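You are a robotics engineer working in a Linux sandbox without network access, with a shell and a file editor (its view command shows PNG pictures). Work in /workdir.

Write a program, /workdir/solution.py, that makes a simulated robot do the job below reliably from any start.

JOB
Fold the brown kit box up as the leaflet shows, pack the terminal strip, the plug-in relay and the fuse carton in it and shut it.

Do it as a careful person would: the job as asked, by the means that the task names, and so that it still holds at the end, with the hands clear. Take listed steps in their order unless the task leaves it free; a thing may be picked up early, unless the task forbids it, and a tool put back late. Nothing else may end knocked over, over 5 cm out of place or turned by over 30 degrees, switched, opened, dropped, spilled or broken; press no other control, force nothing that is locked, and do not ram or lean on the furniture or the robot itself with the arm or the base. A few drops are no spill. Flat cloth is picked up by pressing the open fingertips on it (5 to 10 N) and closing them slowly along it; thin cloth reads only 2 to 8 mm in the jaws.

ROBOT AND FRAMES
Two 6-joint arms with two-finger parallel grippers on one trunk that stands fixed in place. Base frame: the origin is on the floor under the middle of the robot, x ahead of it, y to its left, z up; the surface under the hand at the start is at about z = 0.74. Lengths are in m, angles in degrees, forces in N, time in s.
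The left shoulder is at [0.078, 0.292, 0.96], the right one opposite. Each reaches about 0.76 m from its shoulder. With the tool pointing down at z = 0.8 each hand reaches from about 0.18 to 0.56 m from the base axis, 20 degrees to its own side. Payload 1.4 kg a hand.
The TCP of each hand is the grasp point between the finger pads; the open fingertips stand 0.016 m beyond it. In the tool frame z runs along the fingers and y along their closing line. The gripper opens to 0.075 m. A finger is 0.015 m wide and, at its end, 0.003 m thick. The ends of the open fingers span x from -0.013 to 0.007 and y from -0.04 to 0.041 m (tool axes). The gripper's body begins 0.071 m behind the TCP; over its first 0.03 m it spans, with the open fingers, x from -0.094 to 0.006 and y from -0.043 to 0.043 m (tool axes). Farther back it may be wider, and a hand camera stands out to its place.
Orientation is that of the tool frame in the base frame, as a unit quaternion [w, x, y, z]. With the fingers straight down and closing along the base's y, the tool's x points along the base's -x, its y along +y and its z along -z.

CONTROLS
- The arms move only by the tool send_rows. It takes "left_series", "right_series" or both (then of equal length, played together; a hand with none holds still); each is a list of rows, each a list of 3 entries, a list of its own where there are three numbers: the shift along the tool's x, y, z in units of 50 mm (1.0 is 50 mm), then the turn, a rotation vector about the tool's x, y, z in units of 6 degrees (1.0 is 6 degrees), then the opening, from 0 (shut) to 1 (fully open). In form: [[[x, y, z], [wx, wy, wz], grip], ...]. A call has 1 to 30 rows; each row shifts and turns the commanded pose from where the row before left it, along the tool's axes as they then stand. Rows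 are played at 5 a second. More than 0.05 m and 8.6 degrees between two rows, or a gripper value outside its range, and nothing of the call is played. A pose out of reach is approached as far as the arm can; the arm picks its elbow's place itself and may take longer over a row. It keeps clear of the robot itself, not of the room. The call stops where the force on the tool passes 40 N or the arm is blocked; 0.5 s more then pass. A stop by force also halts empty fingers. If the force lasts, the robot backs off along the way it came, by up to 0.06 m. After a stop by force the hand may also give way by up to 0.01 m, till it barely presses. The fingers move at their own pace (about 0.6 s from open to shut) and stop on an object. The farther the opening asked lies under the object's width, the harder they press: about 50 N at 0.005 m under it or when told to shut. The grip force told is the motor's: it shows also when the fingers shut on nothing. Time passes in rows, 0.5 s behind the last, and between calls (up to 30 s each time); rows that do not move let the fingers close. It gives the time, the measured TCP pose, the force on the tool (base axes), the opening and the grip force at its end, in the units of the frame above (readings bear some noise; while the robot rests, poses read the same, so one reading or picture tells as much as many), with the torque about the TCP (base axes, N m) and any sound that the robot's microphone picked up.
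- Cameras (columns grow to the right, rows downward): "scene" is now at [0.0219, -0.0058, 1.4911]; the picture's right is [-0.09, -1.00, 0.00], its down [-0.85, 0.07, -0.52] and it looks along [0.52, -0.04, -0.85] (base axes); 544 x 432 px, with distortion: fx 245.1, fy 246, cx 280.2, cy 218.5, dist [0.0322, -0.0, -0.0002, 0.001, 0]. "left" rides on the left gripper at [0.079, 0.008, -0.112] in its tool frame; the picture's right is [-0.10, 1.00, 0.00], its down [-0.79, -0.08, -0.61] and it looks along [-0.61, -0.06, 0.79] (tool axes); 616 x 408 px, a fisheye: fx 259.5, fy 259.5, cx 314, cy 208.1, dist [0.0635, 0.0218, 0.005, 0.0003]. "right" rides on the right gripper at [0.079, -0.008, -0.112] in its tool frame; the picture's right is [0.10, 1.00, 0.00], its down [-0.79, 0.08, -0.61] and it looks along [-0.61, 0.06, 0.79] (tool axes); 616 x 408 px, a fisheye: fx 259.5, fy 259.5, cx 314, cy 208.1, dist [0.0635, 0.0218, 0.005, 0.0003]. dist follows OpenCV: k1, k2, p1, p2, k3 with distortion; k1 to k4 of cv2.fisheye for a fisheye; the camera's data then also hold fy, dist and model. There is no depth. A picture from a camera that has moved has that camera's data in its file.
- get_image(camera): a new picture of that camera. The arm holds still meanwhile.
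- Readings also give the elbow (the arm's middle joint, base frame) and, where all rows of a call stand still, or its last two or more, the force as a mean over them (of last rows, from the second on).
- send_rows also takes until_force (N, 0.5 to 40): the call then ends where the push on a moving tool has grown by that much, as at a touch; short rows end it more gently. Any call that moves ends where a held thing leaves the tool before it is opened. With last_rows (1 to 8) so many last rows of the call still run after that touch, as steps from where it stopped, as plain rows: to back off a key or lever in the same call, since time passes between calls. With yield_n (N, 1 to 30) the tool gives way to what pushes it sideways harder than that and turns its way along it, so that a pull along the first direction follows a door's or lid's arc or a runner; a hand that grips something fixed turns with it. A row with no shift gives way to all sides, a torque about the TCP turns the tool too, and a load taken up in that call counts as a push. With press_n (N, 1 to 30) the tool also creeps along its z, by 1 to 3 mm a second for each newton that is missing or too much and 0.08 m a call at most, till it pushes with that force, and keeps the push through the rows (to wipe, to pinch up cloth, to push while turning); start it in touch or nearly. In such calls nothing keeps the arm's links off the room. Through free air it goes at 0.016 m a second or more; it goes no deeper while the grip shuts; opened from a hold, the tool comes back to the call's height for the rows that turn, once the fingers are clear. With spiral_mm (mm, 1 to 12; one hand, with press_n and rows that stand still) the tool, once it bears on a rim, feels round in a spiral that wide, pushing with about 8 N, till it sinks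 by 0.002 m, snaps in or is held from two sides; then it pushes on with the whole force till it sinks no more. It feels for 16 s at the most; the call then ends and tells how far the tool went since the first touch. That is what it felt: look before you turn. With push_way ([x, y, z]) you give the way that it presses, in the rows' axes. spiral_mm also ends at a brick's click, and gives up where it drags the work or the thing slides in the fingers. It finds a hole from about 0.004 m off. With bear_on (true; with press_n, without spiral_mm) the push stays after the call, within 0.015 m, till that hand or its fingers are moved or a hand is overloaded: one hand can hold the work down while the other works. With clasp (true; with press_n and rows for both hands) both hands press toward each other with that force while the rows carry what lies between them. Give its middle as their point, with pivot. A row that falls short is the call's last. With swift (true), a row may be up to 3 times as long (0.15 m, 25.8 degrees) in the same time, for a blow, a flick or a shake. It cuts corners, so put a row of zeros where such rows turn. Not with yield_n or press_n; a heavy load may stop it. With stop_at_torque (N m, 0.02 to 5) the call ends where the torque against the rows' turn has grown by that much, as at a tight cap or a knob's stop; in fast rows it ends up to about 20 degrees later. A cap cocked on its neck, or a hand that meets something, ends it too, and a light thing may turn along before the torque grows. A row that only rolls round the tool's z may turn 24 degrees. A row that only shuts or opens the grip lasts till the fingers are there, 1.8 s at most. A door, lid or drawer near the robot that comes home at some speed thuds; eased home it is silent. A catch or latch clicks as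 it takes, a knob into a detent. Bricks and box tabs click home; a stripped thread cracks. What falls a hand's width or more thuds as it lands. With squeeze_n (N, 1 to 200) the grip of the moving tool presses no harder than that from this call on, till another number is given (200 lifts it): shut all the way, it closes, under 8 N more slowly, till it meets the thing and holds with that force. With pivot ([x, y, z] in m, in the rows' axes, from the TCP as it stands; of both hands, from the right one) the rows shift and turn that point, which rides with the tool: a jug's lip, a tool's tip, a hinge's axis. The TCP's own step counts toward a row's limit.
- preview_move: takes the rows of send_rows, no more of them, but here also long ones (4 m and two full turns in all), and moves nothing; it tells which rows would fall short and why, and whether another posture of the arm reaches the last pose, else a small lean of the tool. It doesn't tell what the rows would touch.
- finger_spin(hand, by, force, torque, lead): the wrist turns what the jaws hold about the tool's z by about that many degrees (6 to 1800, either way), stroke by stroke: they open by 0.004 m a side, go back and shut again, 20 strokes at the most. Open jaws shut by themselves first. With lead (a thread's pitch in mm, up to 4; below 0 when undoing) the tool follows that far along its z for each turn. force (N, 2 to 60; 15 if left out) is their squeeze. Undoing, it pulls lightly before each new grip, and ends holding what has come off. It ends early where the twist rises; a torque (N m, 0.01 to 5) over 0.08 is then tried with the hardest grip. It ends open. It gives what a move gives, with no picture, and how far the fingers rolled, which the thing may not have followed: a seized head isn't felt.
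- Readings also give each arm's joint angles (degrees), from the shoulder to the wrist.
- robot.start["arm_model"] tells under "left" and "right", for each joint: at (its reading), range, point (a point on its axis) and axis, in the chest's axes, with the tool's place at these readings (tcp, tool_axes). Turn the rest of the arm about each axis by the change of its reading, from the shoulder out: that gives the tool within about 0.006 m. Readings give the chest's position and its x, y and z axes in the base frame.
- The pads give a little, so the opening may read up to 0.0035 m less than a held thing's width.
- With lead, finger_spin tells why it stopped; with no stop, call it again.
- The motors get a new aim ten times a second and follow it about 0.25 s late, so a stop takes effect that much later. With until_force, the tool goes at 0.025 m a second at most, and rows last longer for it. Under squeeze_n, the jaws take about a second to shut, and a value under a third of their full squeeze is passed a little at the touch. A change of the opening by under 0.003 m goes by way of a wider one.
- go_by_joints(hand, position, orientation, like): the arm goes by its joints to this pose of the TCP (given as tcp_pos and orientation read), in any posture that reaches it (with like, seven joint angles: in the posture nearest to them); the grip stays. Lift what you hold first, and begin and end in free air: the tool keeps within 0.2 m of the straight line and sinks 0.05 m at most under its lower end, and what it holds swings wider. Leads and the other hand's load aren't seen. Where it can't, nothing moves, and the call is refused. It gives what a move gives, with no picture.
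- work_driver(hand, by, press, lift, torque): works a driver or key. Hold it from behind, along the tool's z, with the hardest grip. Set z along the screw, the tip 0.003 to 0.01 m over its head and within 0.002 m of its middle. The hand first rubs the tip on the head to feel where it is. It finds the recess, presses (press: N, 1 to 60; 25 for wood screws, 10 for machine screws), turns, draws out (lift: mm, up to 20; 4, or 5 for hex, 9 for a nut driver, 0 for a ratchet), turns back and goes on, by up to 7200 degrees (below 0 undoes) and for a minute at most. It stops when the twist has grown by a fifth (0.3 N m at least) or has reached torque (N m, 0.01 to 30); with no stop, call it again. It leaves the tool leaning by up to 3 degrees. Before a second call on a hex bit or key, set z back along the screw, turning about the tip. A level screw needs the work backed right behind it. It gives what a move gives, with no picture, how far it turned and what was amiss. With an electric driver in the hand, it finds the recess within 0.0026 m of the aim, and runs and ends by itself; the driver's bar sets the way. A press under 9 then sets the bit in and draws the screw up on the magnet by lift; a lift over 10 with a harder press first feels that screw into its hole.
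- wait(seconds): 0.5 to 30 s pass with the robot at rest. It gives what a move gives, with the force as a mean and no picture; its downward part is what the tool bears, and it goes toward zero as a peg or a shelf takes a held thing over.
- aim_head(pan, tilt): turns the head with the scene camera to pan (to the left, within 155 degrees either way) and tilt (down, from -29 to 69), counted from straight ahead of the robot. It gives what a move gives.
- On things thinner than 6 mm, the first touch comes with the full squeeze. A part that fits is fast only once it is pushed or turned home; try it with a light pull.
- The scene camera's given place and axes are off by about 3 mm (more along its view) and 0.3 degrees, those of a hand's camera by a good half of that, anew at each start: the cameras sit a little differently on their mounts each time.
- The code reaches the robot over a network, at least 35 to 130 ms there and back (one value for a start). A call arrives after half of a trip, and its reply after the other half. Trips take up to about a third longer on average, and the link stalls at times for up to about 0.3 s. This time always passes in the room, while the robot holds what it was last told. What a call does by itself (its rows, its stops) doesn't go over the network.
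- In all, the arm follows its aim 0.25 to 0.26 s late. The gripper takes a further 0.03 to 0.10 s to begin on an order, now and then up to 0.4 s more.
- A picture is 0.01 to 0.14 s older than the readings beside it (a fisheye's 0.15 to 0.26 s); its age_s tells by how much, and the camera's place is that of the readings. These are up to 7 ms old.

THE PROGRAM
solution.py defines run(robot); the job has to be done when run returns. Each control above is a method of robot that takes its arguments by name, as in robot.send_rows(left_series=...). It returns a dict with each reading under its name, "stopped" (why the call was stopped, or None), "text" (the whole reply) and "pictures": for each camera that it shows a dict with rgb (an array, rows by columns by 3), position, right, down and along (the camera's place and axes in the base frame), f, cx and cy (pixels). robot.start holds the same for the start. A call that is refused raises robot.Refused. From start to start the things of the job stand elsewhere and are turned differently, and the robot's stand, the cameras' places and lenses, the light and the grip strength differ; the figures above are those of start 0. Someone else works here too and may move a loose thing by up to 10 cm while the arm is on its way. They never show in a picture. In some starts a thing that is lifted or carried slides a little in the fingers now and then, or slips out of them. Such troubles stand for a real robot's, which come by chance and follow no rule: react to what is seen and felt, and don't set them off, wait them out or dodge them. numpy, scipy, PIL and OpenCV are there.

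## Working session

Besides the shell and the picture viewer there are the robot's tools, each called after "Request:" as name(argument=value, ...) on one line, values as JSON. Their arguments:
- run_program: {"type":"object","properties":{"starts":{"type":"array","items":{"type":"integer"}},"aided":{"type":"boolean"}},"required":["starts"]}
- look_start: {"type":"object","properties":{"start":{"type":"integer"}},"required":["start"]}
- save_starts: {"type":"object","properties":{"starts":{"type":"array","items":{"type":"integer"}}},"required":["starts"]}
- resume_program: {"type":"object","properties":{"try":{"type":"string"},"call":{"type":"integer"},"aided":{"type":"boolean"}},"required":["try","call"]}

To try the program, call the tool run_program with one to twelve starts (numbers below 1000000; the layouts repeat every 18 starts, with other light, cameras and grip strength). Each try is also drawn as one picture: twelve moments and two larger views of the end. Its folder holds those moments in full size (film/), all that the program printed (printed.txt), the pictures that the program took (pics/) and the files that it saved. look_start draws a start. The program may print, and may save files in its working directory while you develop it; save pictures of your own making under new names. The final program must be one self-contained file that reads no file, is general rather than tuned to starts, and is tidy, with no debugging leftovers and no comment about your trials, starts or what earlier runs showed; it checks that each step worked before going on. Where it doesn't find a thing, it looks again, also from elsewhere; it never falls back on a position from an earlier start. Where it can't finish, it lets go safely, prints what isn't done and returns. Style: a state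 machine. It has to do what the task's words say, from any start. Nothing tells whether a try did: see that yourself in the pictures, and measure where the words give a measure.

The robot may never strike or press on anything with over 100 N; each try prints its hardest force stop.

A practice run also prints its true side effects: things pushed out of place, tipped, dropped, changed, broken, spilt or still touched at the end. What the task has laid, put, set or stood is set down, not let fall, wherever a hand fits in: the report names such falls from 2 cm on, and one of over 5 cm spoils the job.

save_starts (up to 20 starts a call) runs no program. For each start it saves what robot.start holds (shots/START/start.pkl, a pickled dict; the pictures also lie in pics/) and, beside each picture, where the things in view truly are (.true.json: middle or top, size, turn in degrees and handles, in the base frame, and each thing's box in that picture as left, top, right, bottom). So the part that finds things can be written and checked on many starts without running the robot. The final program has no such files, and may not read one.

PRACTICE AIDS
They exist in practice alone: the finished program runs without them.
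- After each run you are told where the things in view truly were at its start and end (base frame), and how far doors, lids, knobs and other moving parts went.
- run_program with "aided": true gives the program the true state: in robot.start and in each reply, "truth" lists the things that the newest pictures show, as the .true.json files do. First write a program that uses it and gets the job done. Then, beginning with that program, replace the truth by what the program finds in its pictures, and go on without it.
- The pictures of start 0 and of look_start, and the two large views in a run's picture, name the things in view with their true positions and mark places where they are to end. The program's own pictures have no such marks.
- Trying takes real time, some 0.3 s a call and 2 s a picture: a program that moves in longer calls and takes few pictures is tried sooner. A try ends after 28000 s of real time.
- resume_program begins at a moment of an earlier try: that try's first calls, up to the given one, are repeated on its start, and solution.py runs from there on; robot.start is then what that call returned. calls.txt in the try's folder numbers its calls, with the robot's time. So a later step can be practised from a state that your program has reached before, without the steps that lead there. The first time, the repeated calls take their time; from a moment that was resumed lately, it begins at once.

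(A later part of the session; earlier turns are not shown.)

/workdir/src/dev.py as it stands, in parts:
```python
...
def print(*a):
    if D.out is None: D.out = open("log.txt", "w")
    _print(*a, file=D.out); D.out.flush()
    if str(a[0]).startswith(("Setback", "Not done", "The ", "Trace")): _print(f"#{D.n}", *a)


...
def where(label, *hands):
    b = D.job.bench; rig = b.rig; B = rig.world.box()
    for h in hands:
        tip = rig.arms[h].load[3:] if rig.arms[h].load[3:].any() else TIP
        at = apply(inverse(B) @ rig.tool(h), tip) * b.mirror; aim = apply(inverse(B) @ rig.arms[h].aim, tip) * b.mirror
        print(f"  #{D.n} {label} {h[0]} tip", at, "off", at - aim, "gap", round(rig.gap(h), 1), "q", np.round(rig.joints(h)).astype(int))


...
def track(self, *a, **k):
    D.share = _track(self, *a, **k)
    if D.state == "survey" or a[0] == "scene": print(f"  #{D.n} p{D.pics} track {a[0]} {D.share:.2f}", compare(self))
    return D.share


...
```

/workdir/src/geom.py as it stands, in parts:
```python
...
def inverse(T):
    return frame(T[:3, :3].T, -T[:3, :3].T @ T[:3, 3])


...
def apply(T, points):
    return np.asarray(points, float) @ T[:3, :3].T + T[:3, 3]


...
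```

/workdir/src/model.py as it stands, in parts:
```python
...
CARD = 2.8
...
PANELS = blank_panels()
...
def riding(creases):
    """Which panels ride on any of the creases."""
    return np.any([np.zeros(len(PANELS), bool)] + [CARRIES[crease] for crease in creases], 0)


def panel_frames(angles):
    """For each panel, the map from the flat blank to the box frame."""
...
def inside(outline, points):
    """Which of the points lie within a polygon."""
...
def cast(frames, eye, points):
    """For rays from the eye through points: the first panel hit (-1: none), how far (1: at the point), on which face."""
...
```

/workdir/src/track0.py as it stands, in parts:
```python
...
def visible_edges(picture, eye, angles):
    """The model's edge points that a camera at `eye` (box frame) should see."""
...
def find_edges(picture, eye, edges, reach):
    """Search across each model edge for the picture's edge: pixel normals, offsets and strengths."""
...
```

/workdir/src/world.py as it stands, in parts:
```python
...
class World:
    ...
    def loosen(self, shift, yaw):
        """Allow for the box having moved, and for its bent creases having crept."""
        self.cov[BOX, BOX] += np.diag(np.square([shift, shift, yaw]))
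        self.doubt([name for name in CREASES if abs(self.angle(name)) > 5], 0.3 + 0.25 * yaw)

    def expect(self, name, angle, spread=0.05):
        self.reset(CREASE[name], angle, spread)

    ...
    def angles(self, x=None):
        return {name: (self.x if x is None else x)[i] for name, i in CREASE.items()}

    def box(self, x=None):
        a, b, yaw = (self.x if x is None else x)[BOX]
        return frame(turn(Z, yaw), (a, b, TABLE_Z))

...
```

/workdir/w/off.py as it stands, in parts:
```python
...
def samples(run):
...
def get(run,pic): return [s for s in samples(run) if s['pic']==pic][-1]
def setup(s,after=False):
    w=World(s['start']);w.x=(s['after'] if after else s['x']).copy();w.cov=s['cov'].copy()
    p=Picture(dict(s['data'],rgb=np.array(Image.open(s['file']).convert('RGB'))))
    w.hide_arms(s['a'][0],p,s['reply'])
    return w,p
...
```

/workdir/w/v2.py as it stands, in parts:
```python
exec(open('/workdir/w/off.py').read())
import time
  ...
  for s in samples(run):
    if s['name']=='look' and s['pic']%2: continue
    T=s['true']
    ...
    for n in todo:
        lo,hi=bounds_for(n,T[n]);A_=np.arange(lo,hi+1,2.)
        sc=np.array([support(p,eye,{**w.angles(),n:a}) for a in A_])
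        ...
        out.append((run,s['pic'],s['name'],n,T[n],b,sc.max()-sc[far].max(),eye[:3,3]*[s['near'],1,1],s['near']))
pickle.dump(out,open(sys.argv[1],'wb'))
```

```bash
cd /workdir; sed -i "s/    if s\['name'\]=='look' and s\['pic'\]%2: continue/    if s['name']=='look' and s['pic']%4: continue/; s/A_=np.arange(lo,hi+1,2.)/A_=np.arange(lo,hi+1,3.)/" w/v2.py; sed -i "s/^pickle.dump(out/    pickle.dump(out/" w/v2.py; export OMP_NUM_THREADS=1 OPENBLAS_NUM_THREADS=1; (nohup python3 w/v2.py w/o1.pkl 064_start13 >w/o1.txt 2>&1 &); (nohup python3 w/v2.py w/o2.pkl 064_start4 > w/o2.txt 2>&1 &); cat src/pack.py
```

```text
# ---------------------------------------------------------------- moving the parts

GRIP = 9 * Z  # the point of the tool at which a part's middle is held
PACK_LEAN = 15
CARRY_HEIGHT, OVER_WALL = 35.0, 68.0


def backed(pose, distance):
    return shifted(pose, -distance * pose[:3, 2])


def distance_to(point, low, high):
    return np.linalg.norm(point - np.clip(point, low, high), axis=-1)


def distance_to_blank(box, places):
    return distance_to((places - box[:2, 3]) @ box[:2, :2], (-SIDE_EDGE, -INNER_EDGE), (SIDE_EDGE, FLAP_EDGE))


class Packer:
    """Finds the parts, moves them off the work area and sets them into the box."""

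    def __init__(self, bench, parts):
        self.bench, self.rig, self.world, self.parts = bench, bench.rig, bench.world, parts
        self.row = {}

    def sight(self, hand, name, place, floor=0.0):
        """Look for a part near a place, from where the hand is."""
        self.rig.settle(hand)
        part = self.rig.top_view(hand, self.rig.picture(hand), PART_HEIGHT + floor, 1.25, place, (300, 300)).find_part(name)
        self.parts[name] = part
        return part

    def search(self, name):
        """Look for a part with the head camera, then with each hand's camera from several places."""
        self.rig.retire(*HANDS)
        best = self.rig.top_view("scene", self.rig.picture("scene"), PART_HEIGHT, 2.5).find_part(name)
        for hand, place in product(HANDS, [(470, 420), (300, 450), (540, 260)]):
            if best.fit > 0.55:
                break
            self.rig.travel(hand, self.rig.vantage(hand, np.multiply(place, (1, self.world.chains[hand].side)), 230))
            best = max(best, self.rig.top_view(hand, self.rig.picture(hand), PART_HEIGHT, 2.5).find_part(name), key=lambda part: part.fit)
            self.rig.retire(hand)
        if best.fit < 0.3:
            raise Setback(f"the {name} is nowhere to be seen")
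        self.parts[name] = best

    def ease(self, hand, grasp):
        return min(self.rig.ease(hand, pose) for pose in (grasp, backed(grasp, 70), shifted(grasp, CARRY_HEIGHT * Z)))

    @staticmethod
    def grasp(place, yaw, lean=(0, 0), gap=60):
        """The pose that holds a part which lies at a place, with the camera toward the yaw."""
        R = turn(Z, yaw) @ pointing(lean, (1, 0))
        height = 4.5 - (TIP - GRIP) @ R[2] + abs(R[2, :2]) @ (TIP_HALF + [0, gap / 2])
        return frame(R, [*place, TABLE_Z + height] - R @ GRIP)

    def best_grasp(self, hand, part):
        """Of the grasps that the arm reaches, the one that leans most like the hand in the box."""
        leans = sorted(product(range(-21, 55, 6), range(-24, 25, 6)), key=lambda lean: abs(lean[0] - PACK_LEAN) + 3 * abs(lean[1]))
        for lean in leans:
            grasp = max((self.grasp(part.place, part.yaw + flip, lean) for flip in (0, 180)), key=lambda pose: self.ease(hand, pose))
            if self.ease(hand, grasp) > 5:
                return grasp
        raise Setback("a part lies out of reach")

    def clearance(self, place):
        """How far a place lies from where the blank and the hands will move."""
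        bench, goal = self.bench, self.bench.station(FAR_X)
        point = np.array([place[0], STATION_Y - bench.near * place[1]])
        boxes = [blend(self.world.box(), frame(turn(Z, goal[2]), (*goal[:2], TABLE_Z)), s) for s in (0, 0.25, 0.5, 0.75)]
        return min(distance_to(point, (200, -245), (bench.outer_x + 200, 370)), *[distance_to_blank(box, place) for box in boxes],
                   distance_to(point, (CLAMP_X - 80, 0), (CLAMP_X + 80, 450)))

    def in_the_way(self, name):
        """Whether a part lies in the work area, or so far off that it has to be fetched first."""
        place = self.parts[name].place
        reach = np.linalg.norm(place - self.world.chains[self.hand_for(place)].column[:2])
        return self.clearance(place) < np.hypot(*PART_SIZE[name]) / 2 + 5 or reach > 430

    @staticmethod
    def hand_for(place):
        return "left" if place[1] > 0 else "right"

    def take(self, name):
        """Find a part and lift it. Gives the hand and its grasp."""
        rig, width = self.rig, PART_SIZE[name][1]
        for _ in attempts(5, f"the {name} cannot be picked up"):
            if self.parts[name].fit < 0.3:
                self.search(name)
            place = self.parts[name].place
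            hand = self.hand_for(place)
            self.rig.retire(HANDS[hand == "left"])
            rig.travel(hand, rig.vantage(hand, place, 115), gap=FULL_GAP)
            part = self.sight(hand, name, place)
            for _ in range(3):
                if part.fit < 0.3:
                    break
                grasp, before = self.best_grasp(hand, part), part
                rig.travel(hand, backed(grasp, 70), gap=FULL_GAP)
                part = self.sight(hand, name, part.place)
                if part.fit < 0.6 or np.linalg.norm(part.place - before.place) > 20 or abs(wrap(part.yaw - before.yaw, 180)) > 25:
                    continue
                grasp = self.best_grasp(hand, part)
                rig.travel(hand, backed(grasp, 30), gap=width + 28, pace=20)
                rig.settle(hand)
                rig.travel(hand, grasp, pace=8, rest=1)
                rig.play({hand: [(grasp, 0, NO_LOAD)]}, rest=6, squeeze_n=25)
                if 15 < rig.gap(hand) < width + 8:
                    rig.travel(hand, shifted(grasp, CARRY_HEIGHT * Z), pace=12, carrying=True)
                    return hand, grasp
                rig.play({hand: [(grasp, width + 28, NO_LOAD)]}, rest=3)
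                rig.travel(hand, backed(grasp, 70), gap=FULL_GAP)
                part = self.sight(hand, name, part.place)

    def set_down(self, hand, pose, play):
        """Lower the held part until it bears, let go by a little play, and draw the fingers out."""
        rig, gap = self.rig, self.rig.gap(hand) + play
        rig.settle(hand, carrying=True)
        rig.travel(hand, shifted(pose, 6 * Z), pace=12, carrying=True)
        rig.settle(hand, carrying=True)
        rig.play({hand: [(shifted(pose, 3 * Z), 0, NO_LOAD), (pose, 0, NO_LOAD), (pose, 0, load_at(-2 * Z))]}, rest=1, carrying=True)
        rig.play({hand: [(pose, gap, NO_LOAD)]}, rest=3)
        rig.travel(hand, backed(pose, 30), pace=8)
        rig.travel(hand, backed(pose, 60), backed(pose, 80), gap=gap + 10, pace=20)

    def carry(self, hand, *poses):
        """Carry the held part low. If the arm is stopped with the part still in its jaws, it is set down on the spot."""
        try:
            self.rig.travel(hand, *poses, pace=25, carrying=True)
        except Setback:
            if self.rig.gap(hand) > 15 and "held thing" not in (self.rig.reply["stopped"] or ""):
                tool = self.rig.tool(hand)
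                self.set_down(hand, shifted(tool, (TABLE_Z + 6 - apply(tool, TIP)[2]) * Z), 15)
            raise

    def free_spot(self, hand, name, grasp):
        """Where a part is out of the way and easy to take again: the place, and the pose that sets it down there."""
        chain, radius = self.world.chains[hand], np.hypot(*PART_SIZE[name]) / 2
        others = [part.place for other, part in self.parts.items() if other != name and part.fit > 0.3]
        grip, facing = apply(grasp, GRIP), np.degrees(np.arctan2(grasp[1, 0], grasp[0, 0]))

        def rate(place):
            toward = chain.column[:2] - place
            pose = shifted(about(grip, Z, np.degrees(np.arctan2(toward[1], toward[0])) - facing) @ grasp, [*(place - grip[:2]), 0])
            margins = [self.clearance(place) - radius - 12, self.bench.table.room(place) - radius - 15, 410 - np.linalg.norm(toward),
                       3 * (self.ease(hand, pose) - 6), *[np.linalg.norm(place - other) - 105 for other in others]]
            return min(0, *margins) - 0.01 * np.linalg.norm(place - (400, 360 * chain.side)), place, pose

        return max((rate(np.array([x, y * chain.side])) for x in range(280, 540, 20) for y in range(340, 560, 20)), key=lambda spot: spot[0])[1:]

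    def park(self, hand, name, grasp):
        place, pose = self.free_spot(hand, name, grasp)
        toward = self.world.chains[hand].column[:2] - grasp[:2, 3]
        drawn_in = shifted(grasp, [*(unit(toward) * np.clip(grasp[0, 3] - 470, 0, 150)), CARRY_HEIGHT])
        self.carry(hand, drawn_in, shifted(pose, CARRY_HEIGHT * Z))
        self.set_down(hand, pose, 18)
        self.sight(hand, name, place)

    def clear(self):
        """Move the parts that lie in the way aside."""
        for name in self.parts:
            if self.parts[name].fit < 0.3:
                self.search(name)
        for name in sorted(self.parts, key=lambda name: -abs(self.parts[name].place[1])):
            for _ in attempts(4, f"the {name} is still in the way"):
                if self.parts[name].fit < 0.3:
                    self.search(name)
                if not self.in_the_way(name):
                    break
                hand, grasp = self.take(name)
                self.park(hand, name, grasp)
        self.rig.retire(*HANDS)

    def insert(self, hand, name, a):
        """Carry a part into its row of the box. The aft hand goes round the raised lid."""
        bench, world = self.bench, self.world
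        place = lambda a, v: apply(world.box(), bench.mirror * (a, v, 0))[:2]
        pose = lambda a, v, z: shifted(self.grasp(place(a, v), world.x[2] + 90 * bench.own[hand][1], (PACK_LEAN, 0)), z * Z)
        way = [(a, -160)] if hand == bench.fore else [(150, 335), (150, 10)]
        self.carry(hand, *[pose(*point, CARRY_HEIGHT) for point in way], pose(*way[-1], OVER_WALL), pose(a, 4, OVER_WALL))
        bench.look(hand, carrying=True)
        self.rig.travel(hand, pose(a, 4, OVER_WALL), carrying=True)
        self.set_down(hand, pose(a, 4, CARD), 11)
        self.sight(hand, name, place(a, 4), CARD)
        self.rig.travel(hand, *[pose(*point, 85) for point in way[::-1]], gap=FULL_GAP)

    def is_packed(self, name):
        part = self.parts[name]
        return part.fit > 0.3 and (abs(apply(inverse(self.world.box()), [*part.place, TABLE_Z])[:2]) < (76, 62)).all()

    def rows(self):
        """Where across the box each part goes. Those on the aft hand's side, which has the longer way, go nearest."""
        rows, a = {}, -64
        for name in sorted(self.parts, key=lambda name: self.parts[name].fit and self.hand_for(self.parts[name].place) == self.bench.aft):
            rows[name] = a + PART_SIZE[name][1] / 2
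            a += PART_SIZE[name][1] + 15
        return rows

    def pack(self):
        self.row = rows = self.row or self.rows()
        for name in PART_SIZE:
            for _ in attempts(5, f"the {name} is not in the box"):
                if self.parts[name].fit < 0.3:
                    self.search(name)
                if self.is_packed(name):
                    break
                hand, grasp = self.take(name)
                if abs(grasp[2, 2] + cosd(PACK_LEAN)) < 0.002 and grasp[2, 0] < 0:
                    self.insert(hand, name, rows[name])
                else:
                    self.park(hand, name, grasp)
        self.rig.retire(*HANDS)
```

```bash
cd /workdir; grep -B4 -A1 "stopped" runs/064_start1/log.txt runs/064_start8/log.txt | cut -d/ -f2- | sed 's/log.txt//' | cut -c1-230
```

```text
064_start1/-  #293 p42 gauge l 0.85 box 410,41,-180 err [-4.   2.5  0.5] s+ 16(-7)!!
064_start1/-   FIXED s+
064_start1/-> #293 t410 r471 clamp left  48 16 122 0
064_start1/-  #297 p43 look l 0.76 box 410,41,-180 err [-3.4  2.4  0.9]
064_start1/:   !! call 302 stopped stopped in row 3 (left hand): the force on the tool passed its limit at 40 N (the readings are from after the stop); the commanded pose is now the measured one
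064_start1/:Setback while raising the sides: stopped in row 3 (left hand): the force on the tool passed its limit at 40 N (the readings are from after the stop); the commanded pose is now the measured one
064_start1/-  #313 p44 track scene 0.99 box 410,41,-180 err [-3.6  3.6  0.4]
--
064_start8/-  #333 p50 look l 0.87 box 460,45,180 err [-8.5  2.8  0.2]
064_start8/-  #341 p51 find_again l 0.99 box 448,47,180 err [-9.   3.1  0.3]
064_start8/-> #341 t461 r533 clamp left  48 53 122 0
064_start8/-  #344 p52 look l 0.91 box 448,47,180 err [-10.6   2.1   0.3]
064_start8/:   !! call 348 stopped stopped in row 2 (left hand): the force on the tool passed its limit at 40 N (the readings are from after the stop); the commanded pose is now the measured one
064_start8/:Setback while raising the sides: stopped in row 2 (left hand): the force on the tool passed its limit at 40 N (the readings are from after the stop); the commanded pose is now the measured one
064_start8/-  #359 p53 track scene 0.98 box 458,43,180 err [-7.6  2.8  0.6]
--
064_start8/-  #578 p84 gauge l 0.93 box 410,29,-176 err [-10.9   5.1   0.9] top 10(+1) inner 6(-1) fe- 77(+9)!!
064_start8/-   FIXED fe-
064_start8/-  #584 p85 look r 0.89 box 410,29,-176 err [-9.5  4.6  1.1]
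064_start8/-  #592 p86 look l 0.89 box 410,30,-176 err [-9.7  4.   1. ]
064_start8/:   !! call 598 stopped stopped in row 4 (left hand): the held thing left the tool; the commanded pose is now the measured one
064_start8/-  #611 p87 gauge l 0.87 box 415,14,-176 err [-9.8  3.3  1.1] front 36(+0) top 14(+6)!! inner 9(-6)!! s- 86(+2) fe- 86(-9)!!
--
064_start8/-  #979 p143 gauge r 0.82 box 437,50,-178 err [-8.   2.7  0.5] w+ 13(-12)!!
064_start8/-   FIXED w+
064_start8/-> #979 t1501 r1755 prise right  40 13
064_start8/-  #982 p144 look r 0.86 box 437,50,-178 err [-7.3  2.3  0.5]
064_start8/:   !! call 993 stopped stopped in row 2 (right hand): the force on the tool passed its limit at 40 N (the readings are from after the stop); the commanded pose is now the measured one
064_start8/:Setback while creasing the wings and the flap: stopped in row 2 (right hand): the force on the tool passed its limit at 40 N (the readings are from after the stop); the commanded pose is now the measured one
064_start8/-  #1004 p145 track scene 0.93 box 441,53,-177 err [-7.6  1.4  0.9] w+ 24(-11)!!
--
064_start8/-  #1105 p159 look r 0.84 box 420,48,-178 err [-7.8  0.9  0.3]
064_start8/-  #1120 p160 gauge r 0.91 box 419,56,-178 err [-6.8 -0.6  0.1] front 90(-3) top 81(-3) inner 98(-3) flap 33(+0)
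064_start8/-> #1120 t1729 r2023 clamp right  39 33 98
064_start8/-  #1127 p161 look r 0.89 box 419,56,-178 err [-6.4 -0.4  0.2] front 90(-4) top 81(-3) inner 98(-3)
064_start8/:   !! call 1134 stopped stopped in row 2 (right hand): the force on the tool passed its limit at 40 N (the readings are from after the stop); the commanded pose is now the measured one
064_start8/:Setback while creasing the wings and the flap: stopped in row 2 (right hand): the force on the tool passed its limit at 40 N (the readings are from after the stop); the commanded pose is now the measured one
064_start8/-  #1145 p162 track scene 0.95 box 418,57,-178 err [-7.1  0.9  0.7] front 90(-3) be+ 94(-2)
```

```bash
cd /workdir; sleep 200; cat w/o1.txt w/o2.txt; cat > w/v3.py <<'Q'
exec(open('/workdir/w/off.py').read())
O=sum([pickle.load(open(f,'rb')) for f in sys.argv[2:]],[])
for run,pic,name,n,t,b,m,eye,near in O:
    k=n if isinstance(n,str) else n[0]
    if k not in sys.argv[1].split(','): continue
    sd='' if isinstance(n,str) else 'N' if n[1]*near>0 else 'F'
    if m<3 and abs(b-t)<4: continue
    print(f"{run[9:]}:{pic} {name[0]} {k[:7]}{sd} {t:.0f} {b-t:+.0f} m{m:.0f} {np.round(eye).astype(int).tolist()}".replace(', ',','),end=' | ')
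Q
python3 w/v3.py "side" w/o1.pkl | cut -c1-5000; pgrep -f v2.py
```

```text
13:21 g sideF 9 -6 m18 [-126,-111,181] | 13:23 g sideF 10 -8 m18 [-137,-112,183] | 13:24 l sideF 10 -10 m1 [-126,-113,162] | 13:25 g sideF 12 -3 m11 [-135,-111,184] | 13:26 f sideF 12 -6 m1 [33,318,199] | 13:28 f sideF 12 +0 m13 [-23,-261,217] | 13:30 g sideF 12 -6 m24 [-136,-111,182] | 13:32 g sideF 13 -4 m8 [-137,-110,185] | 13:35 f sideF 13 -1 m10 [-24,-259,217] | 13:36 l sideF 13 +5 m14 [-125,-112,163] | 13:37 g sideF 18 +0 m10 [-132,-110,186] | 13:39 g sideF 48 +0 m11 [-141,-152,171] | 13:40 l sideF 48 +0 m12 [-125,-151,157] | 13:41 g sideF 88 -1 m9 [-86,-152,167] | 13:43 g sideN 11 -2 m4 [109,-112,188] | 13:43 g sideF 88 -1 m33 [109,-112,188] | 13:44 l sideN 11 -8 m11 [109,-111,162] | 13:44 l sideF 88 -1 m30 [109,-111,162] | 13:45 g sideN 27 +3 m25 [108,-110,187] | 13:45 g sideF 88 -1 m34 [108,-110,187] | 13:47 g sideN 70 +23 m0 [92,-154,170] | 13:47 g sideF 87 -0 m33 [92,-154,170] | 13:48 l sideF 87 -0 m32 [73,-144,169] | 13:49 g sideN 88 +2 m10 [65,-144,177] | 13:49 g sideF 87 -0 m26 [65,-144,177] | 13:50 f sideN 88 +2 m36 [40,317,203] | 13:52 f sideN 88 -1 m14 [-13,-259,217] | 13:52 f sideF 87 -0 m10 [-13,-259,217] | 13:55 g sideF 88 -1 m15 [27,-88,203] | 13:56 l sideN 88 -1 m9 [139,-41,201] | 13:57 g sideN 89 -2 m7 [138,-85,202] | 13:60 g sideN 89 +4 m3 [27,75,200] | 13:60 g sideF 88 +2 m22 [27,75,200] | 13:62 g sideN 89 -2 m13 [135,90,202] | 13:62 g sideF 88 +8 m2 [135,90,202] | 13:64 g sideN 89 -2 m14 [97,-188,184] | 13:66 g sideN 89 -2 m18 [95,-179,186] | 13:66 g sideF 88 +2 m22 [95,-179,186] | 13:68 l sideN 89 -2 m23 [94,-216,164] | 13:68 l sideF 88 +2 m17 [94,-216,164] | 13:69 g sideN 88 +2 m9 [90,-171,239] | 13:69 g sideF 82 -1 m19 [90,-171,239] | 13:72 f sideN 89 +10 m2 [90,-105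,228] | 13:72 f sideF 88 +2 m11 [90,-105,228] | 13:119 g sideN 89 +10 m2 [88,-212,268] | 13:119 g sideF 89 -56 m1 [88,-212,268] | 
```

```bash
cd /workdir; python3 w/v3.py "front ear,back ear" w/o1.pkl | cut -c1-4200; echo; echo;  python3 w/v3.py "wing,flap,lid,back" w/o1.pkl | cut -c1-3000
```

```text
13:57 g front eF 87 -86 m0 [138,-85,202] | 13:60 g front eN 87 +10 m1 [27,75,200] | 13:62 g front eN 87 +10 m1 [135,90,202] | 13:62 g back eaN 95 +17 m0 [135,90,202] | 13:62 g front eF 87 +10 m3 [135,90,202] | 13:62 g back eaF 90 -110 m0 [135,90,202] | 13:64 g front eN 86 -1 m6 [97,-188,184] | 13:64 g front eF 84 -86 m1 [97,-188,184] | 13:66 g front eN 86 +2 m6 [95,-179,186] | 13:66 g front eF 74 -76 m1 [95,-179,186] | 13:68 l front eN 86 -1 m6 [94,-216,164] | 13:68 l back eaN 94 +0 m7 [94,-216,164] | 13:68 l front eF 74 +17 m0 [94,-216,164] | 13:69 g front eN 87 +1 m7 [90,-171,239] | 13:69 g back eaN 94 +0 m5 [90,-171,239] | 13:69 g front eF 87 -20 m0 [90,-171,239] | 13:69 g back eaF 89 -1 m10 [90,-171,239] | 13:72 f front eN 87 -29 m0 [90,-105,228] | 13:72 f front eF 87 -29 m0 [90,-105,228] | 13:72 f back eaF 89 -1 m8 [90,-105,228] | 13:75 f back eaF 89 -1 m7 [90,-106,229] | 13:76 f back eaN 94 +0 m10 [38,317,202] | 13:76 f back eaF 89 -91 m1 [38,317,202] | 13:80 g back eaF 89 -1 m4 [-113,296,186] | 13:82 g back eaF 89 -1 m5 [-115,301,184] | 13:86 g back eaF 89 -4 m2 [-146,337,162] | 13:88 g back eaF 89 +2 m4 [-71,341,159] | 13:90 g back eaN 94 +0 m4 [99,297,186] | 13:92 g back eaN 94 +0 m3 [99,299,186] | 13:96 g back eaN 94 +0 m9 [69,333,166] | 13:105 g back eaN 93 -98 m0 [103,414,218] | 


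13:82 g wingF 11 +1 m9 [-115,301,184] | 13:84 g wingF 18 +3 m9 [-137,296,185] | 13:86 g wingF 44 +1 m14 [-146,337,162] | 13:90 g wingN 14 -2 m5 [99,297,186] | 13:92 g wingN 33 +3 m10 [99,299,186] | 13:94 g wingN 71 +1 m9 [85,339,162] | 13:96 g wingN 96 -42 m4 [69,333,166] | 13:96 g wingF 92 +1 m16 [69,333,166] | 13:98 g wingN 96 -0 m13 [88,306,183] | 13:98 g wingF 92 +1 m6 [88,306,183] | 13:100 g flap 33 +0 m22 [87,310,184] | 13:100 g wingN 96 -0 m9 [87,310,184] | 13:100 g wingF 92 +1 m6 [87,310,184] | 13:102 g flap 52 +2 m15 [89,304,192] | 13:102 g wingN 96 -0 m14 [89,304,192] | 13:102 g wingF 92 +1 m6 [89,304,192] | 13:104 l flap 52 +8 m1 [103,415,179] | 13:104 l wingN 96 -0 m17 [103,415,179] | 13:105 g flap 53 +43 m2 [103,414,218] | 13:105 g wingN 96 +6 m4 [103,414,218] | 13:112 l back 43 -1 m3 [-14,-103,177] | 13:116 l back 42 +12 m4 [36,116,176] | 13:119 g back 91 -1 m19 [88,-212,268] | 13:119 g lid 48 +0 m6 [88,-212,268] | 13:119 g flap 52 +4 m2 [88,-212,268] | 13:120 f back 91 -1 m11 [88,-142,189] | 13:120 f lid 74 +2 m19 [88,-142,189] | 13:120 f flap 52 -10 m1 [88,-142,189] | 13:121 g back 88 -0 m16 [93,-138,248] | 13:121 g lid 93 -0 m8 [93,-138,248] | 13:122 g lid 94 -10 m14 [-9,-260,216] | 13:122 g wingN 96 -48 m0 [-9,-260,216] | 13:122 g wingF 92 -35 m0 [-9,-260,216] | 
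```

```bash
cd /workdir; pkill -f v2.py; cat > w/v4.py <<'Q'
exec(open('/workdir/w/off.py').read())
rows=[];tab=[]
for run in ['064_start1','064_start4','064_start8','064_start13']:
  rows=[];tab=[]
  for s in samples(run)[8::4]:
    T=s['true']
    if len(T)<6 or T.get('lid',0)>30: continue
    w,p=setup(s,True)
    for n,v in T.items(): w.expect(n,v,0.05)
    hand=s['a'][0];w.loosen(3,1);w.track(hand,p,s['reply'],(8,5,3))
    eye=inverse(w.box())@w.eye(hand,p,s['reply'])
    r,c=np.nonzero(p.usable[::5,::5]);px=np.c_[c,r]*5
    rays=p.rays(px)@eye[:3,:3].T;F=panel_frames(w.angles())
    hit,depth,face=cast(F,eye[:3,3],eye[:3,3]+rays)
    nz=np.array([F[n][2,2] for n in PANELS])[hit]*face
    col=p.smooth[px[:,1],px[:,0]];R=col[:,0];ch=(col[:,0]-col[:,2])/(col[:,0]+col[:,2]+10)
    R0=np.median(R[(hit>=0)&(nz>.95)]);c0=np.median(ch[(hit>=0)&(nz>.95)])
    rows.append(np.c_[nz,R/R0,ch,R*0+R0,ch*0+c0][hit>=0])
    g=eye[:3,3]+rays*(eye[2,3]/np.maximum(-rays[:,2],1e-3))[:,None]
    near=(hit<0)&(abs(g[:,0])<170)&(g[:,1]>-220)&(g[:,1]<350)
    tab.append(np.c_[R/R0,ch][near])
  r=np.vstack(rows);t=np.vstack(tab);np.set_printoptions(precision=2)
  print(run,'R0',np.percentile(r[:,3],[5,50,95]),'c0',np.percentile(r[:,4],[5,50,95]),'table R',np.percentile(t[:,0],[5,50,95]),'ch',np.percentile(t[:,1],[5,50,90,95,99]))
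  for lo,hi in ((-1,-.5),(-.5,-.15),(-.15,.15),(.15,.5),(.5,.8),(.8,.95),(.95,1.1)):
    k=(r[:,0]>lo)&(r[:,0]<=hi)
    if k.sum()>30: print('  ',lo,hi,k.sum(),'R',np.percentile(r[k,1],[5,25,50,75,95]),'ch',np.percentile(r[k,2],[2,10,50,90]))
Q
OMP_NUM_THREADS=1 python3 w/v4.py
```

```text
064_start1 R0 [145.95 166.81 186.52] c0 [0.21 0.22 0.23] table R [0.3  0.49 0.73] ch [-0.02 -0.    0.01  0.04  0.14]
   -1 -0.5 228 R [0.16 0.32 0.38 0.41 0.47] ch [0.05 0.17 0.25 0.27]
   -0.15 0.15 6215 R [0.36 0.49 0.59 0.69 0.88] ch [0.16 0.23 0.27 0.31]
   0.5 0.8 771 R [0.6  0.72 0.82 0.98 1.15] ch [0.21 0.22 0.23 0.25]
   0.8 0.95 604 R [0.6  0.72 0.81 0.93 1.05] ch [0.19 0.21 0.22 0.24]
   0.95 1.1 47231 R [0.69 0.91 1.   1.06 1.16] ch [0.18 0.21 0.22 0.23]
064_start4 R0 [149.7  182.   192.88] c0 [0.23 0.25 0.26] table R [0.28 0.49 0.64] ch [0.01 0.03 0.04 0.07 0.16]
   -1 -0.5 54 R [0.05 0.08 0.13 0.16 0.24] ch [0.1  0.15 0.24 0.28]
   -0.5 -0.15 387 R [0.2  0.3  0.33 0.34 0.47] ch [0.2  0.27 0.29 0.31]
   -0.15 0.15 5046 R [0.33 0.46 0.54 0.62 0.76] ch [0.12 0.25 0.31 0.37]
   0.15 0.5 160 R [0.44 0.54 0.58 0.65 0.7 ] ch [0.23 0.27 0.29 0.31]
   0.5 0.8 704 R [0.53 0.69 0.8  0.94 1.09] ch [0.24 0.25 0.26 0.28]
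   0.8 0.95 630 R [0.63 0.73 0.8  0.88 0.92] ch [0.22 0.23 0.25 0.26]
   0.95 1.1 33713 R [0.68 0.9  1.   1.06 1.13] ch [0.2  0.23 0.24 0.26]
064_start8 R0 [142.66 157.68 171.02] c0 [0.18 0.21 0.21] table R [0.21 0.53 1.07] ch [-0.06 -0.03  0.05  0.1   0.14]
   -1 -0.5 64 R [0.45 0.64 0.79 0.88 0.92] ch [0.04 0.17 0.18 0.21]
   -0.15 0.15 11936 R [0.33 0.48 0.59 0.69 0.81] ch [0.14 0.2  0.24 0.29]
   0.15 0.5 736 R [0.52 0.61 0.72 0.83 0.93] ch [0.13 0.18 0.2  0.22]
   0.5 0.8 2149 R [0.69 0.85 0.92 0.96 1.01] ch [0.16 0.18 0.2  0.23]
   0.8 0.95 928 R [0.39 0.73 0.87 0.94 1.02] ch [0.15 0.17 0.19 0.22]
   0.95 1.1 76866 R [0.71 0.92 1.   1.06 1.15] ch [0.17 0.18 0.2  0.22]
064_start13 R0 [112.68 121.89 132.39] c0 [0.17 0.19 0.19] table R [0.22 0.46 0.63] ch [-0.08 -0.05 -0.02  0.03  0.11]
   -0.15 0.15 5040 R [0.28 0.45 0.56 0.65 0.77] ch [0.09 0.17 0.23 0.28]
   0.15 0.5 491 R [0.39 0.52 0.71 0.83 0.87] ch [0.12 0.17 0.19 0.22]
   0.5 0.8 728 R [0.14 0.7  0.85 0.96 1.25] ch [-0.53  0.14  0.18  0.2 ]
   0.8 0.95 1280 R [0.57 0.72 0.91 1.08 1.14] ch [0.17 0.19 0.21 0.23]
   0.95 1.1 42537 R [0.67 0.9  1.   1.07 1.18] ch [0.15 0.16 0.18 0.2 ]
```

```bash
cd /workdir; cat > w/v5.py <<'Q'
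exec(open('/workdir/w/off.py').read())
import time
NAMES=list(PANELS)
def cast2(frames, eye, points, which):
    hit, depth, face = np.full(len(points), -1), np.full(len(points), np.inf), np.zeros(len(points))
    for i in np.flatnonzero(which):
        name=NAMES[i]
        back = inverse(frames[name])
        e, d = apply(back, eye), (points - eye) @ back[:3, :3].T
        o=np.array(PANELS[name][3]);lo,hi=o.min(0),o.max(0)
        for height in (0.0, CARD):
            t = (height - e[2]) / np.where(abs(d[:, 2]) < 1e-9, 1e-9, d[:, 2])
            x,y=e[0]+t*d[:,0],e[1]+t*d[:,1]
            k = np.flatnonzero((t > 0) & (t < depth)&(x>lo[0])&(x<hi[0])&(y>lo[1])&(y<hi[1]))
            k = k[inside(PANELS[name][3], np.c_[x[k],y[k]])]
            hit[k], depth[k], face[k] = i, t[k], np.sign(e[2] - CARD / 2)*frames[name][2,2]
    return hit, depth, face
def support(p,eye,angles,ride):
    e=visible_edges(p,eye,angles)
    _,off,st,seen=find_edges(p,eye,e,2.0)
    return np.sum((np.clip(st/20,0,1)*np.exp(-0.5*(off/1.2)**2))[seen]-0.35)
def region(p,eye,base,n,A_):
    r,c=np.nonzero(p.usable[::3,::3]);px=np.c_[c,r]*3
    pts=eye[:3,3]+p.rays(px)@eye[:3,:3].T;ride=riding([n])
    h0,d0,f0=cast2(panel_frames(base),eye[:3,3],pts,~ride)
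    col=p.smooth[px[:,1],px[:,0]];R=col[:,0]+3;ch=(col[:,0]-col[:,2])/(col[:,0]+col[:,2]+10)
    k=(h0>=0)&(f0>.9)&(ch>0.08)
    if k.sum()<20: return A_*0,A_*0
    R0=np.median(R[k]);c0=np.median(ch[k])
    card=np.clip((ch/c0-0.25)/0.5,0,1);out=[]
    for a in A_:
        h,d,f=cast2(panel_frames({**base,n:a}),eye[:3,3],pts,ride)
        k=d<d0
        sh=lambda f,k: np.minimum(1,(np.log(R[k]/R0/(0.57+0.43*np.maximum(f[k],-0.6)))/0.5)**2)
        out.append((np.sum(((2*card-1)*(h0<0))[k]),np.sum(card[k]*(np.where(h0[k]<0,0.3,sh(f0,k))-sh(f,k)))))
    return np.array(out).T
def bounds_for(n,v):
    k=n if isinstance(n,str) else n[0]
    return {'side':(0,104),'wing':(0,104),'front ear':(-20,112),'back ear':(-20,112),'back':(0,92)}.get(k,(0,100))
if __name__=='__main__':
 out=[]
 for run in sys.argv[2:]:
  for s in samples(run):
    if s['name']=='look' and s['pic']%4: continue
    T=s['true']
    if len(T)<6: continue
    w,p=setup(s,True)
    for n,v in T.items(): w.expect(n,v,0.05)
    hand=s['a'][0]
    todo=[n for n,v in T.items() if 4<v and not (T.get('front',0)>88 and (n in('front','top','inner') or n[0] in('side','front ear'))) and not (n=='flap' and T.get('lid',0)>80) and not (n[0]=='wing' and T.get('back',0)>20) and not (n[0]=='back ear' and T.get('back',0)>20) and n not in ('top','inner')]
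    todo=[n for n in todo if not(n[0] in('side','wing') and T[n]>80 and s['pic']%3)]
    if not todo: continue
    w.loosen(3,1)
    w.track(hand,p,s['reply'],(12,8,5,3),skip=[n for n in todo if n!='back'][:1])
    eye=inverse(w.box())@w.eye(hand,p,s['reply'])
    for n in todo:
        lo,hi=bounds_for(n,T[n]);A_=np.arange(lo,hi+1,3.)
        sc=np.array([support(p,eye,{**w.angles(),n:a},None) for a in A_])
        out.append((run,s['pic'],s['name'],n,T[n],A_,sc,*region(p,eye,w.angles(),n,A_),eye[:3,3]*[s['near'],1,1],s['near']))
    pickle.dump(out,open(sys.argv[1],'wb'))
Q
export OMP_NUM_THREADS=1 OPENBLAS_NUM_THREADS=1; (timeout 500 python3 w/v5.py w/o1.pkl 064_start13 &  timeout 500 python3 w/v5.py w/o2.pkl 064_start4; wait)
cat > w/v6.py <<'Q'
import pickle,sys,numpy as np
O=sum([pickle.load(open(f,'rb')) for f in sys.argv[2:]],[])
W={'edge':(1,0,0),'sil':(0,1,0),'reg':(0,1,1),'reg2':(0,1,2),'c.1':(1,.1,.1),'c.3':(1,.3,.3),'c.1b':(1,.05,.2)}
G={}
for run,pic,name,n,t,A,e,s,r,eye,near in O:
    k=n if isinstance(n,str) else n[0]
    if k in('side','wing'): k+=' lo' if t<20 else ' mid' if t<80 else ' hi'
    G.setdefault(k,[]).append([A[np.argmax(a*e+b*s+c*r)]-t for a,b,c in W.values()])
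    if k in sys.argv[1].split(','): print(f"{run[9:]}:{pic}{name[0]} {n[1]*near if not isinstance(n,str) else ''} {t:.0f} {np.round(eye).astype(int).tolist()} {np.round(G[k][-1]).astype(int).tolist()}".replace(', ',','),end=' | ')
print('\n',*W)
for k,v in G.items():
    v=np.array(v);print(f'{k:10} n{len(v):3}',' '.join(f'{np.mean(abs(c)>6.5):.2f}/{np.median(abs(c)):.1f}' for c in v.T))
Q
python3 w/v6.py x w/o1.pkl w/o2.pkl
```

```text
 edge sil reg reg2 c.1 c.3 c.1b
side lo    n 18 0.17/3.0 0.11/1.5 0.28/1.8 0.28/3.8 0.06/2.4 0.17/3.0 0.22/3.7
side mid   n  8 0.12/2.1 0.00/1.5 0.00/2.1 0.12/1.1 0.00/1.1 0.00/0.6 0.00/2.1
side hi    n 19 0.05/1.4 0.16/1.6 0.16/2.2 0.21/3.8 0.05/1.4 0.11/1.4 0.05/1.5
front ear  n 40 0.53/9.1 0.80/28.9 0.47/5.2 0.47/5.2 0.50/6.4 0.45/4.5 0.47/4.9
back ear   n 54 0.28/1.0 0.83/86.5 0.69/11.6 0.70/12.3 0.30/1.1 0.41/3.6 0.33/1.1
front      n  6 0.17/1.1 0.00/1.1 0.17/1.1 0.17/1.1 0.17/1.1 0.17/1.1 0.17/1.1
wing lo    n  5 0.00/1.3 0.00/1.7 0.60/13.3 0.80/22.3 0.00/1.7 0.00/3.1 0.20/3.1
wing mid   n  9 0.00/1.6 0.00/2.3 0.22/2.3 0.22/4.6 0.00/1.6 0.00/1.6 0.22/1.6
wing hi    n 10 0.20/0.9 0.10/4.1 0.10/5.7 0.10/5.7 0.00/1.7 0.00/1.7 0.00/0.9
flap       n 14 0.50/5.7 0.36/4.3 0.43/1.8 0.43/2.7 0.50/5.7 0.36/2.2 0.43/2.2
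back       n  9 0.22/0.6 0.11/0.6 0.11/0.6 0.22/0.6 0.11/0.6 0.11/0.6 0.11/0.6
lid        n  8 0.25/1.6 0.50/6.8 0.12/1.4 0.25/1.5 0.00/1.5 0.00/1.5 0.25/2.4
```

```bash
cd /workdir; sed -i "s/^W=.*/W={'edge':(1,0,0),'reg':(0,1,1),'s.1':(1,.1,0),'c':(1,.1,.05)}/" w/v6.py; python3 w/v6.py "front ear" w/o1.pkl w/o2.pkl | cut -c1-2600;  python3 w/v6.py "back ear" w/o1.pkl w/o2.pkl | head -1 | cut -c1-3000
```

```text
13:55g -1 87 [27,-88,203] [-2,-17,-2,-8] | 13:57g 1 87 [138,-85,202] [-2,-29,-2,-2] | 13:57g -1 87 [138,-85,202] [-86,-5,1,1] | 13:60g 1 87 [27,75,200] [10,4,10,10] | 13:60g -1 87 [27,75,200] [-2,4,-2,1] | 13:62g 1 87 [135,90,202] [1,1,1,1] | 13:62g -1 87 [135,90,202] [10,1,10,10] | 13:64g 1 86 [97,-188,184] [2,-1,2,-1] | 13:64g -1 84 [97,-188,184] [-86,-23,-26,-23] | 13:66g 1 86 [95,-179,186] [2,-1,2,2] | 13:66g -1 74 [95,-179,186] [-76,-16,-13,-16] | 13:68l 1 86 [94,-215,164] [-1,-1,-1,-1] | 13:68l -1 74 [94,-215,164] [17,-25,17,-25] | 13:69g 1 87 [90,-171,239] [1,-2,1,1] | 13:69g -1 87 [90,-171,239] [-20,-2,-20,-2] | 13:72f 1 87 [90,-105,228] [-29,22,-29,-29] | 13:72f -1 87 [90,-105,228] [-29,-32,-29,-29] | 4:46g -1 87 [29,-88,204] [-2,25,-2,19] | 4:48g -1 87 [134,-86,203] [-86,10,1,-2] | 4:48g 1 87 [134,-86,203] [-8,-11,-8,-8] | 4:51g -1 87 [32,70,205] [1,-26,1,1] | 4:51g 1 87 [32,70,205] [1,-5,1,1] | 4:52l -1 87 [137,46,200] [10,-107,10,10] | 4:52l 1 87 [137,46,200] [-107,-107,-107,-107] | 4:53g -1 87 [137,90,203] [10,-5,10,-5] | 4:53g 1 87 [137,90,203] [10,1,10,10] | 4:55g -1 86 [93,-186,184] [-88,-28,-28,-28] | 4:55g 1 87 [93,-186,184] [1,-2,1,1] | 4:56l -1 86 [96,-170,162] [-88,-28,-25,-25] | 4:56l 1 87 [96,-170,162] [1,-5,1,-2] | 4:57g -1 83 [92,-191,184] [-85,-28,-28,-28] | 4:57g 1 87 [92,-191,184] [1,-5,1,1] | 4:60g -1 87 [91,-170,235] [1,1,1,1] |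 4:60g 1 87 [91,-170,235] [1,-17,1,1] | 4:61f -1 87 [39,314,202] [-107,-107,-107,-107] | 4:61f 1 87 [39,314,202] [13,1,13,13] | 4:63f -1 87 [-34,-259,216] [1,1,1,1] | 4:63f 1 87 [-34,-259,216] [1,1,1,1] | 4:64l -1 87 [97,148,188] [-5,-2,-5,-5] | 4:64l 1 87 [97,148,188] [13,22,13,13] | 
 edge reg s.1 c
side lo    n 18 0.17/3.0 0.28/1.8 0.17/3.0 0.06/2.4
side mid   n  8 0.12/2.1 0.00/2.1 0.00/1.1 0.00/1.1
side hi    n 19 0.05/1.4 0.16/2.2 0.05/1.4 0.05/1.4
front ear  n 40 0.53/9.1 0.47/5.2 0.47/3.5 0.47/4.9
back ear   n 54 0.28/1.0 0.69/11.6 0.24/1.0 0.28/1.1
front      n  6 0.17/1.1 0.17/1.1 0.17/1.1 0.17/1.1
wing lo    n  5 0.00/1.3 0.60/13.3 0.00/1.3 0.00/1.7
wing mid   n  9 0.00/1.6 0.22/2.3 0.00/1.6 0.00/1.6
wing hi    n 10 0.20/0.9 0.10/5.7 0.00/1.7 0.00/1.7
flap       n 14 0.50/5.7 0.43/1.8 0.50/5.7 0.50/5.7
back       n  9 0.22/0.6 0.11/0.6 0.00/0.6 0.00/0.6
lid        n  8 0.25/1.6 0.12/1.4 0.12/1.6 0.12/1.6
13:60g -1 90 [27,75,200] [1,22,1,1] | 13:62g 1 95 [135,90,202] [11,-13,11,-10] | 13:62g -1 90 [135,90,202] [-110,13,-110,1] | 13:68l 1 94 [94,-215,164] [0,6,0,0] | 13:68l -1 89 [94,-215,164] [-1,2,-1,-1] | 13:69g 1 94 [90,-171,239] [0,3,0,0] | 13:69g -1 89 [90,-171,239] [-1,2,-1,-1] | 13:72f 1 94 [90,-105,228] [0,6,0,0] | 13:72f -1 89 [90,-105,228] [-1,2,-1,-1] | 13:75f 1 94 [90,-106,229] [0,9,0,0] | 13:75f -1 89 [90,-106,229] [-1,2,-1,-1] | 13:76f 1 94 [38,317,202] [0,-12,0,0] | 13:76f -1 89 [38,317,202] [-91,-79,-91,-91] | 13:80g -1 89 [-113,296,186] [-1,-16,-1,-1] | 13:82g -1 89 [-115,301,184] [-1,-22,-1,-1] | 13:84g -1 89 [-137,296,185] [-1,-16,-1,-1] | 13:86g -1 89 [-146,337,162] [-4,-13,-4,-4] | 13:88g -1 89 [-71,341,159] [2,-7,2,2] | 13:90g 1 94 [99,297,186] [0,-33,0,0] | 13:92g 1 94 [99,299,186] [0,-36,0,0] | 13:94g 1 94 [85,339,162] [0,-18,0,0] | 13:96g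 1 94 [69,333,166] [0,-12,0,0] | 13:104l 1 93 [103,415,179] [1,-8,1,1] | 13:105g 1 93 [103,414,218] [-98,-17,-17,-17] | 4:51g -1 94 [32,70,205] [-93,18,-3,6] | 4:53g -1 94 [137,90,203] [3,3,3,3] | 4:53g 1 94 [137,90,203] [0,-22,0,-10] | 4:57g 1 94 [92,-191,184] [0,9,0,0] | 4:60g -1 93 [91,-170,235] [-2,1,-2,-2] | 4:60g 1 94 [91,-170,235] [0,6,0,0] | 4:61f -1 93 [39,314,202] [-92,-74,-92,-92] | 4:61f 1 94 [39,314,202] [0,-6,0,0] | 4:64l -1 93 [97,148,188] [-92,-2,-5,1] | 4:64l 1 94 [97,148,188] [0,-2,0,0] | 4:66f -1 93 [91,-85,227] [1,1,1,1] | 4:66f 1 94 [91,-85,227] [0,10,0,0] | 4:67f -1 93 [40,315,203] [-92,-74,-92,-92] | 4:67f 1 94 [40,315,203] [0,-8,0,0] | 4:68l -1 93 [43,-118,204] [-113,-113,-113,-113] | 4:68l 1 94 [43,-118,204] [0,6,0,0] | 4:71g -1 93 [-113,298,186] [1,-23,1,1] | 4:72l -1 93 [-113,301,153] [-26,-98,-26,-26] | 4:73g -1 93 [-112,301,186] [1,-20,1,1] | 4:75g -1 93 [-133,299,187] [1,-11,1,1] | 4:76l -1 93 [-127,341,137] [-20,-17,-20,-20] | 4:77g -1 93 [-126,340,162] [1,-11,1,1] | 4:79g -1 93 [-65,342,158] [4,-8,4,4] | 4:80l 1 93 [97,300,154] [-20,-26,-20,-20] | 4:81g 1 93 [101,301,188] [1,-26,1,-23] | 4:83g 1 93 [102,297,185] [1,-23,1,-26] | 4:84l 1 93 [104,340,141] [-47,-38,-47,-47] | 4:85g 1 93 [87,344,163] [-32,-20,-32,-32] | 4:87g 1 93 [69,331,166] [1,-2,1,1] | 4:96g 1 93 [101,416,216] [-95,-2,-95,-95] | 
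```

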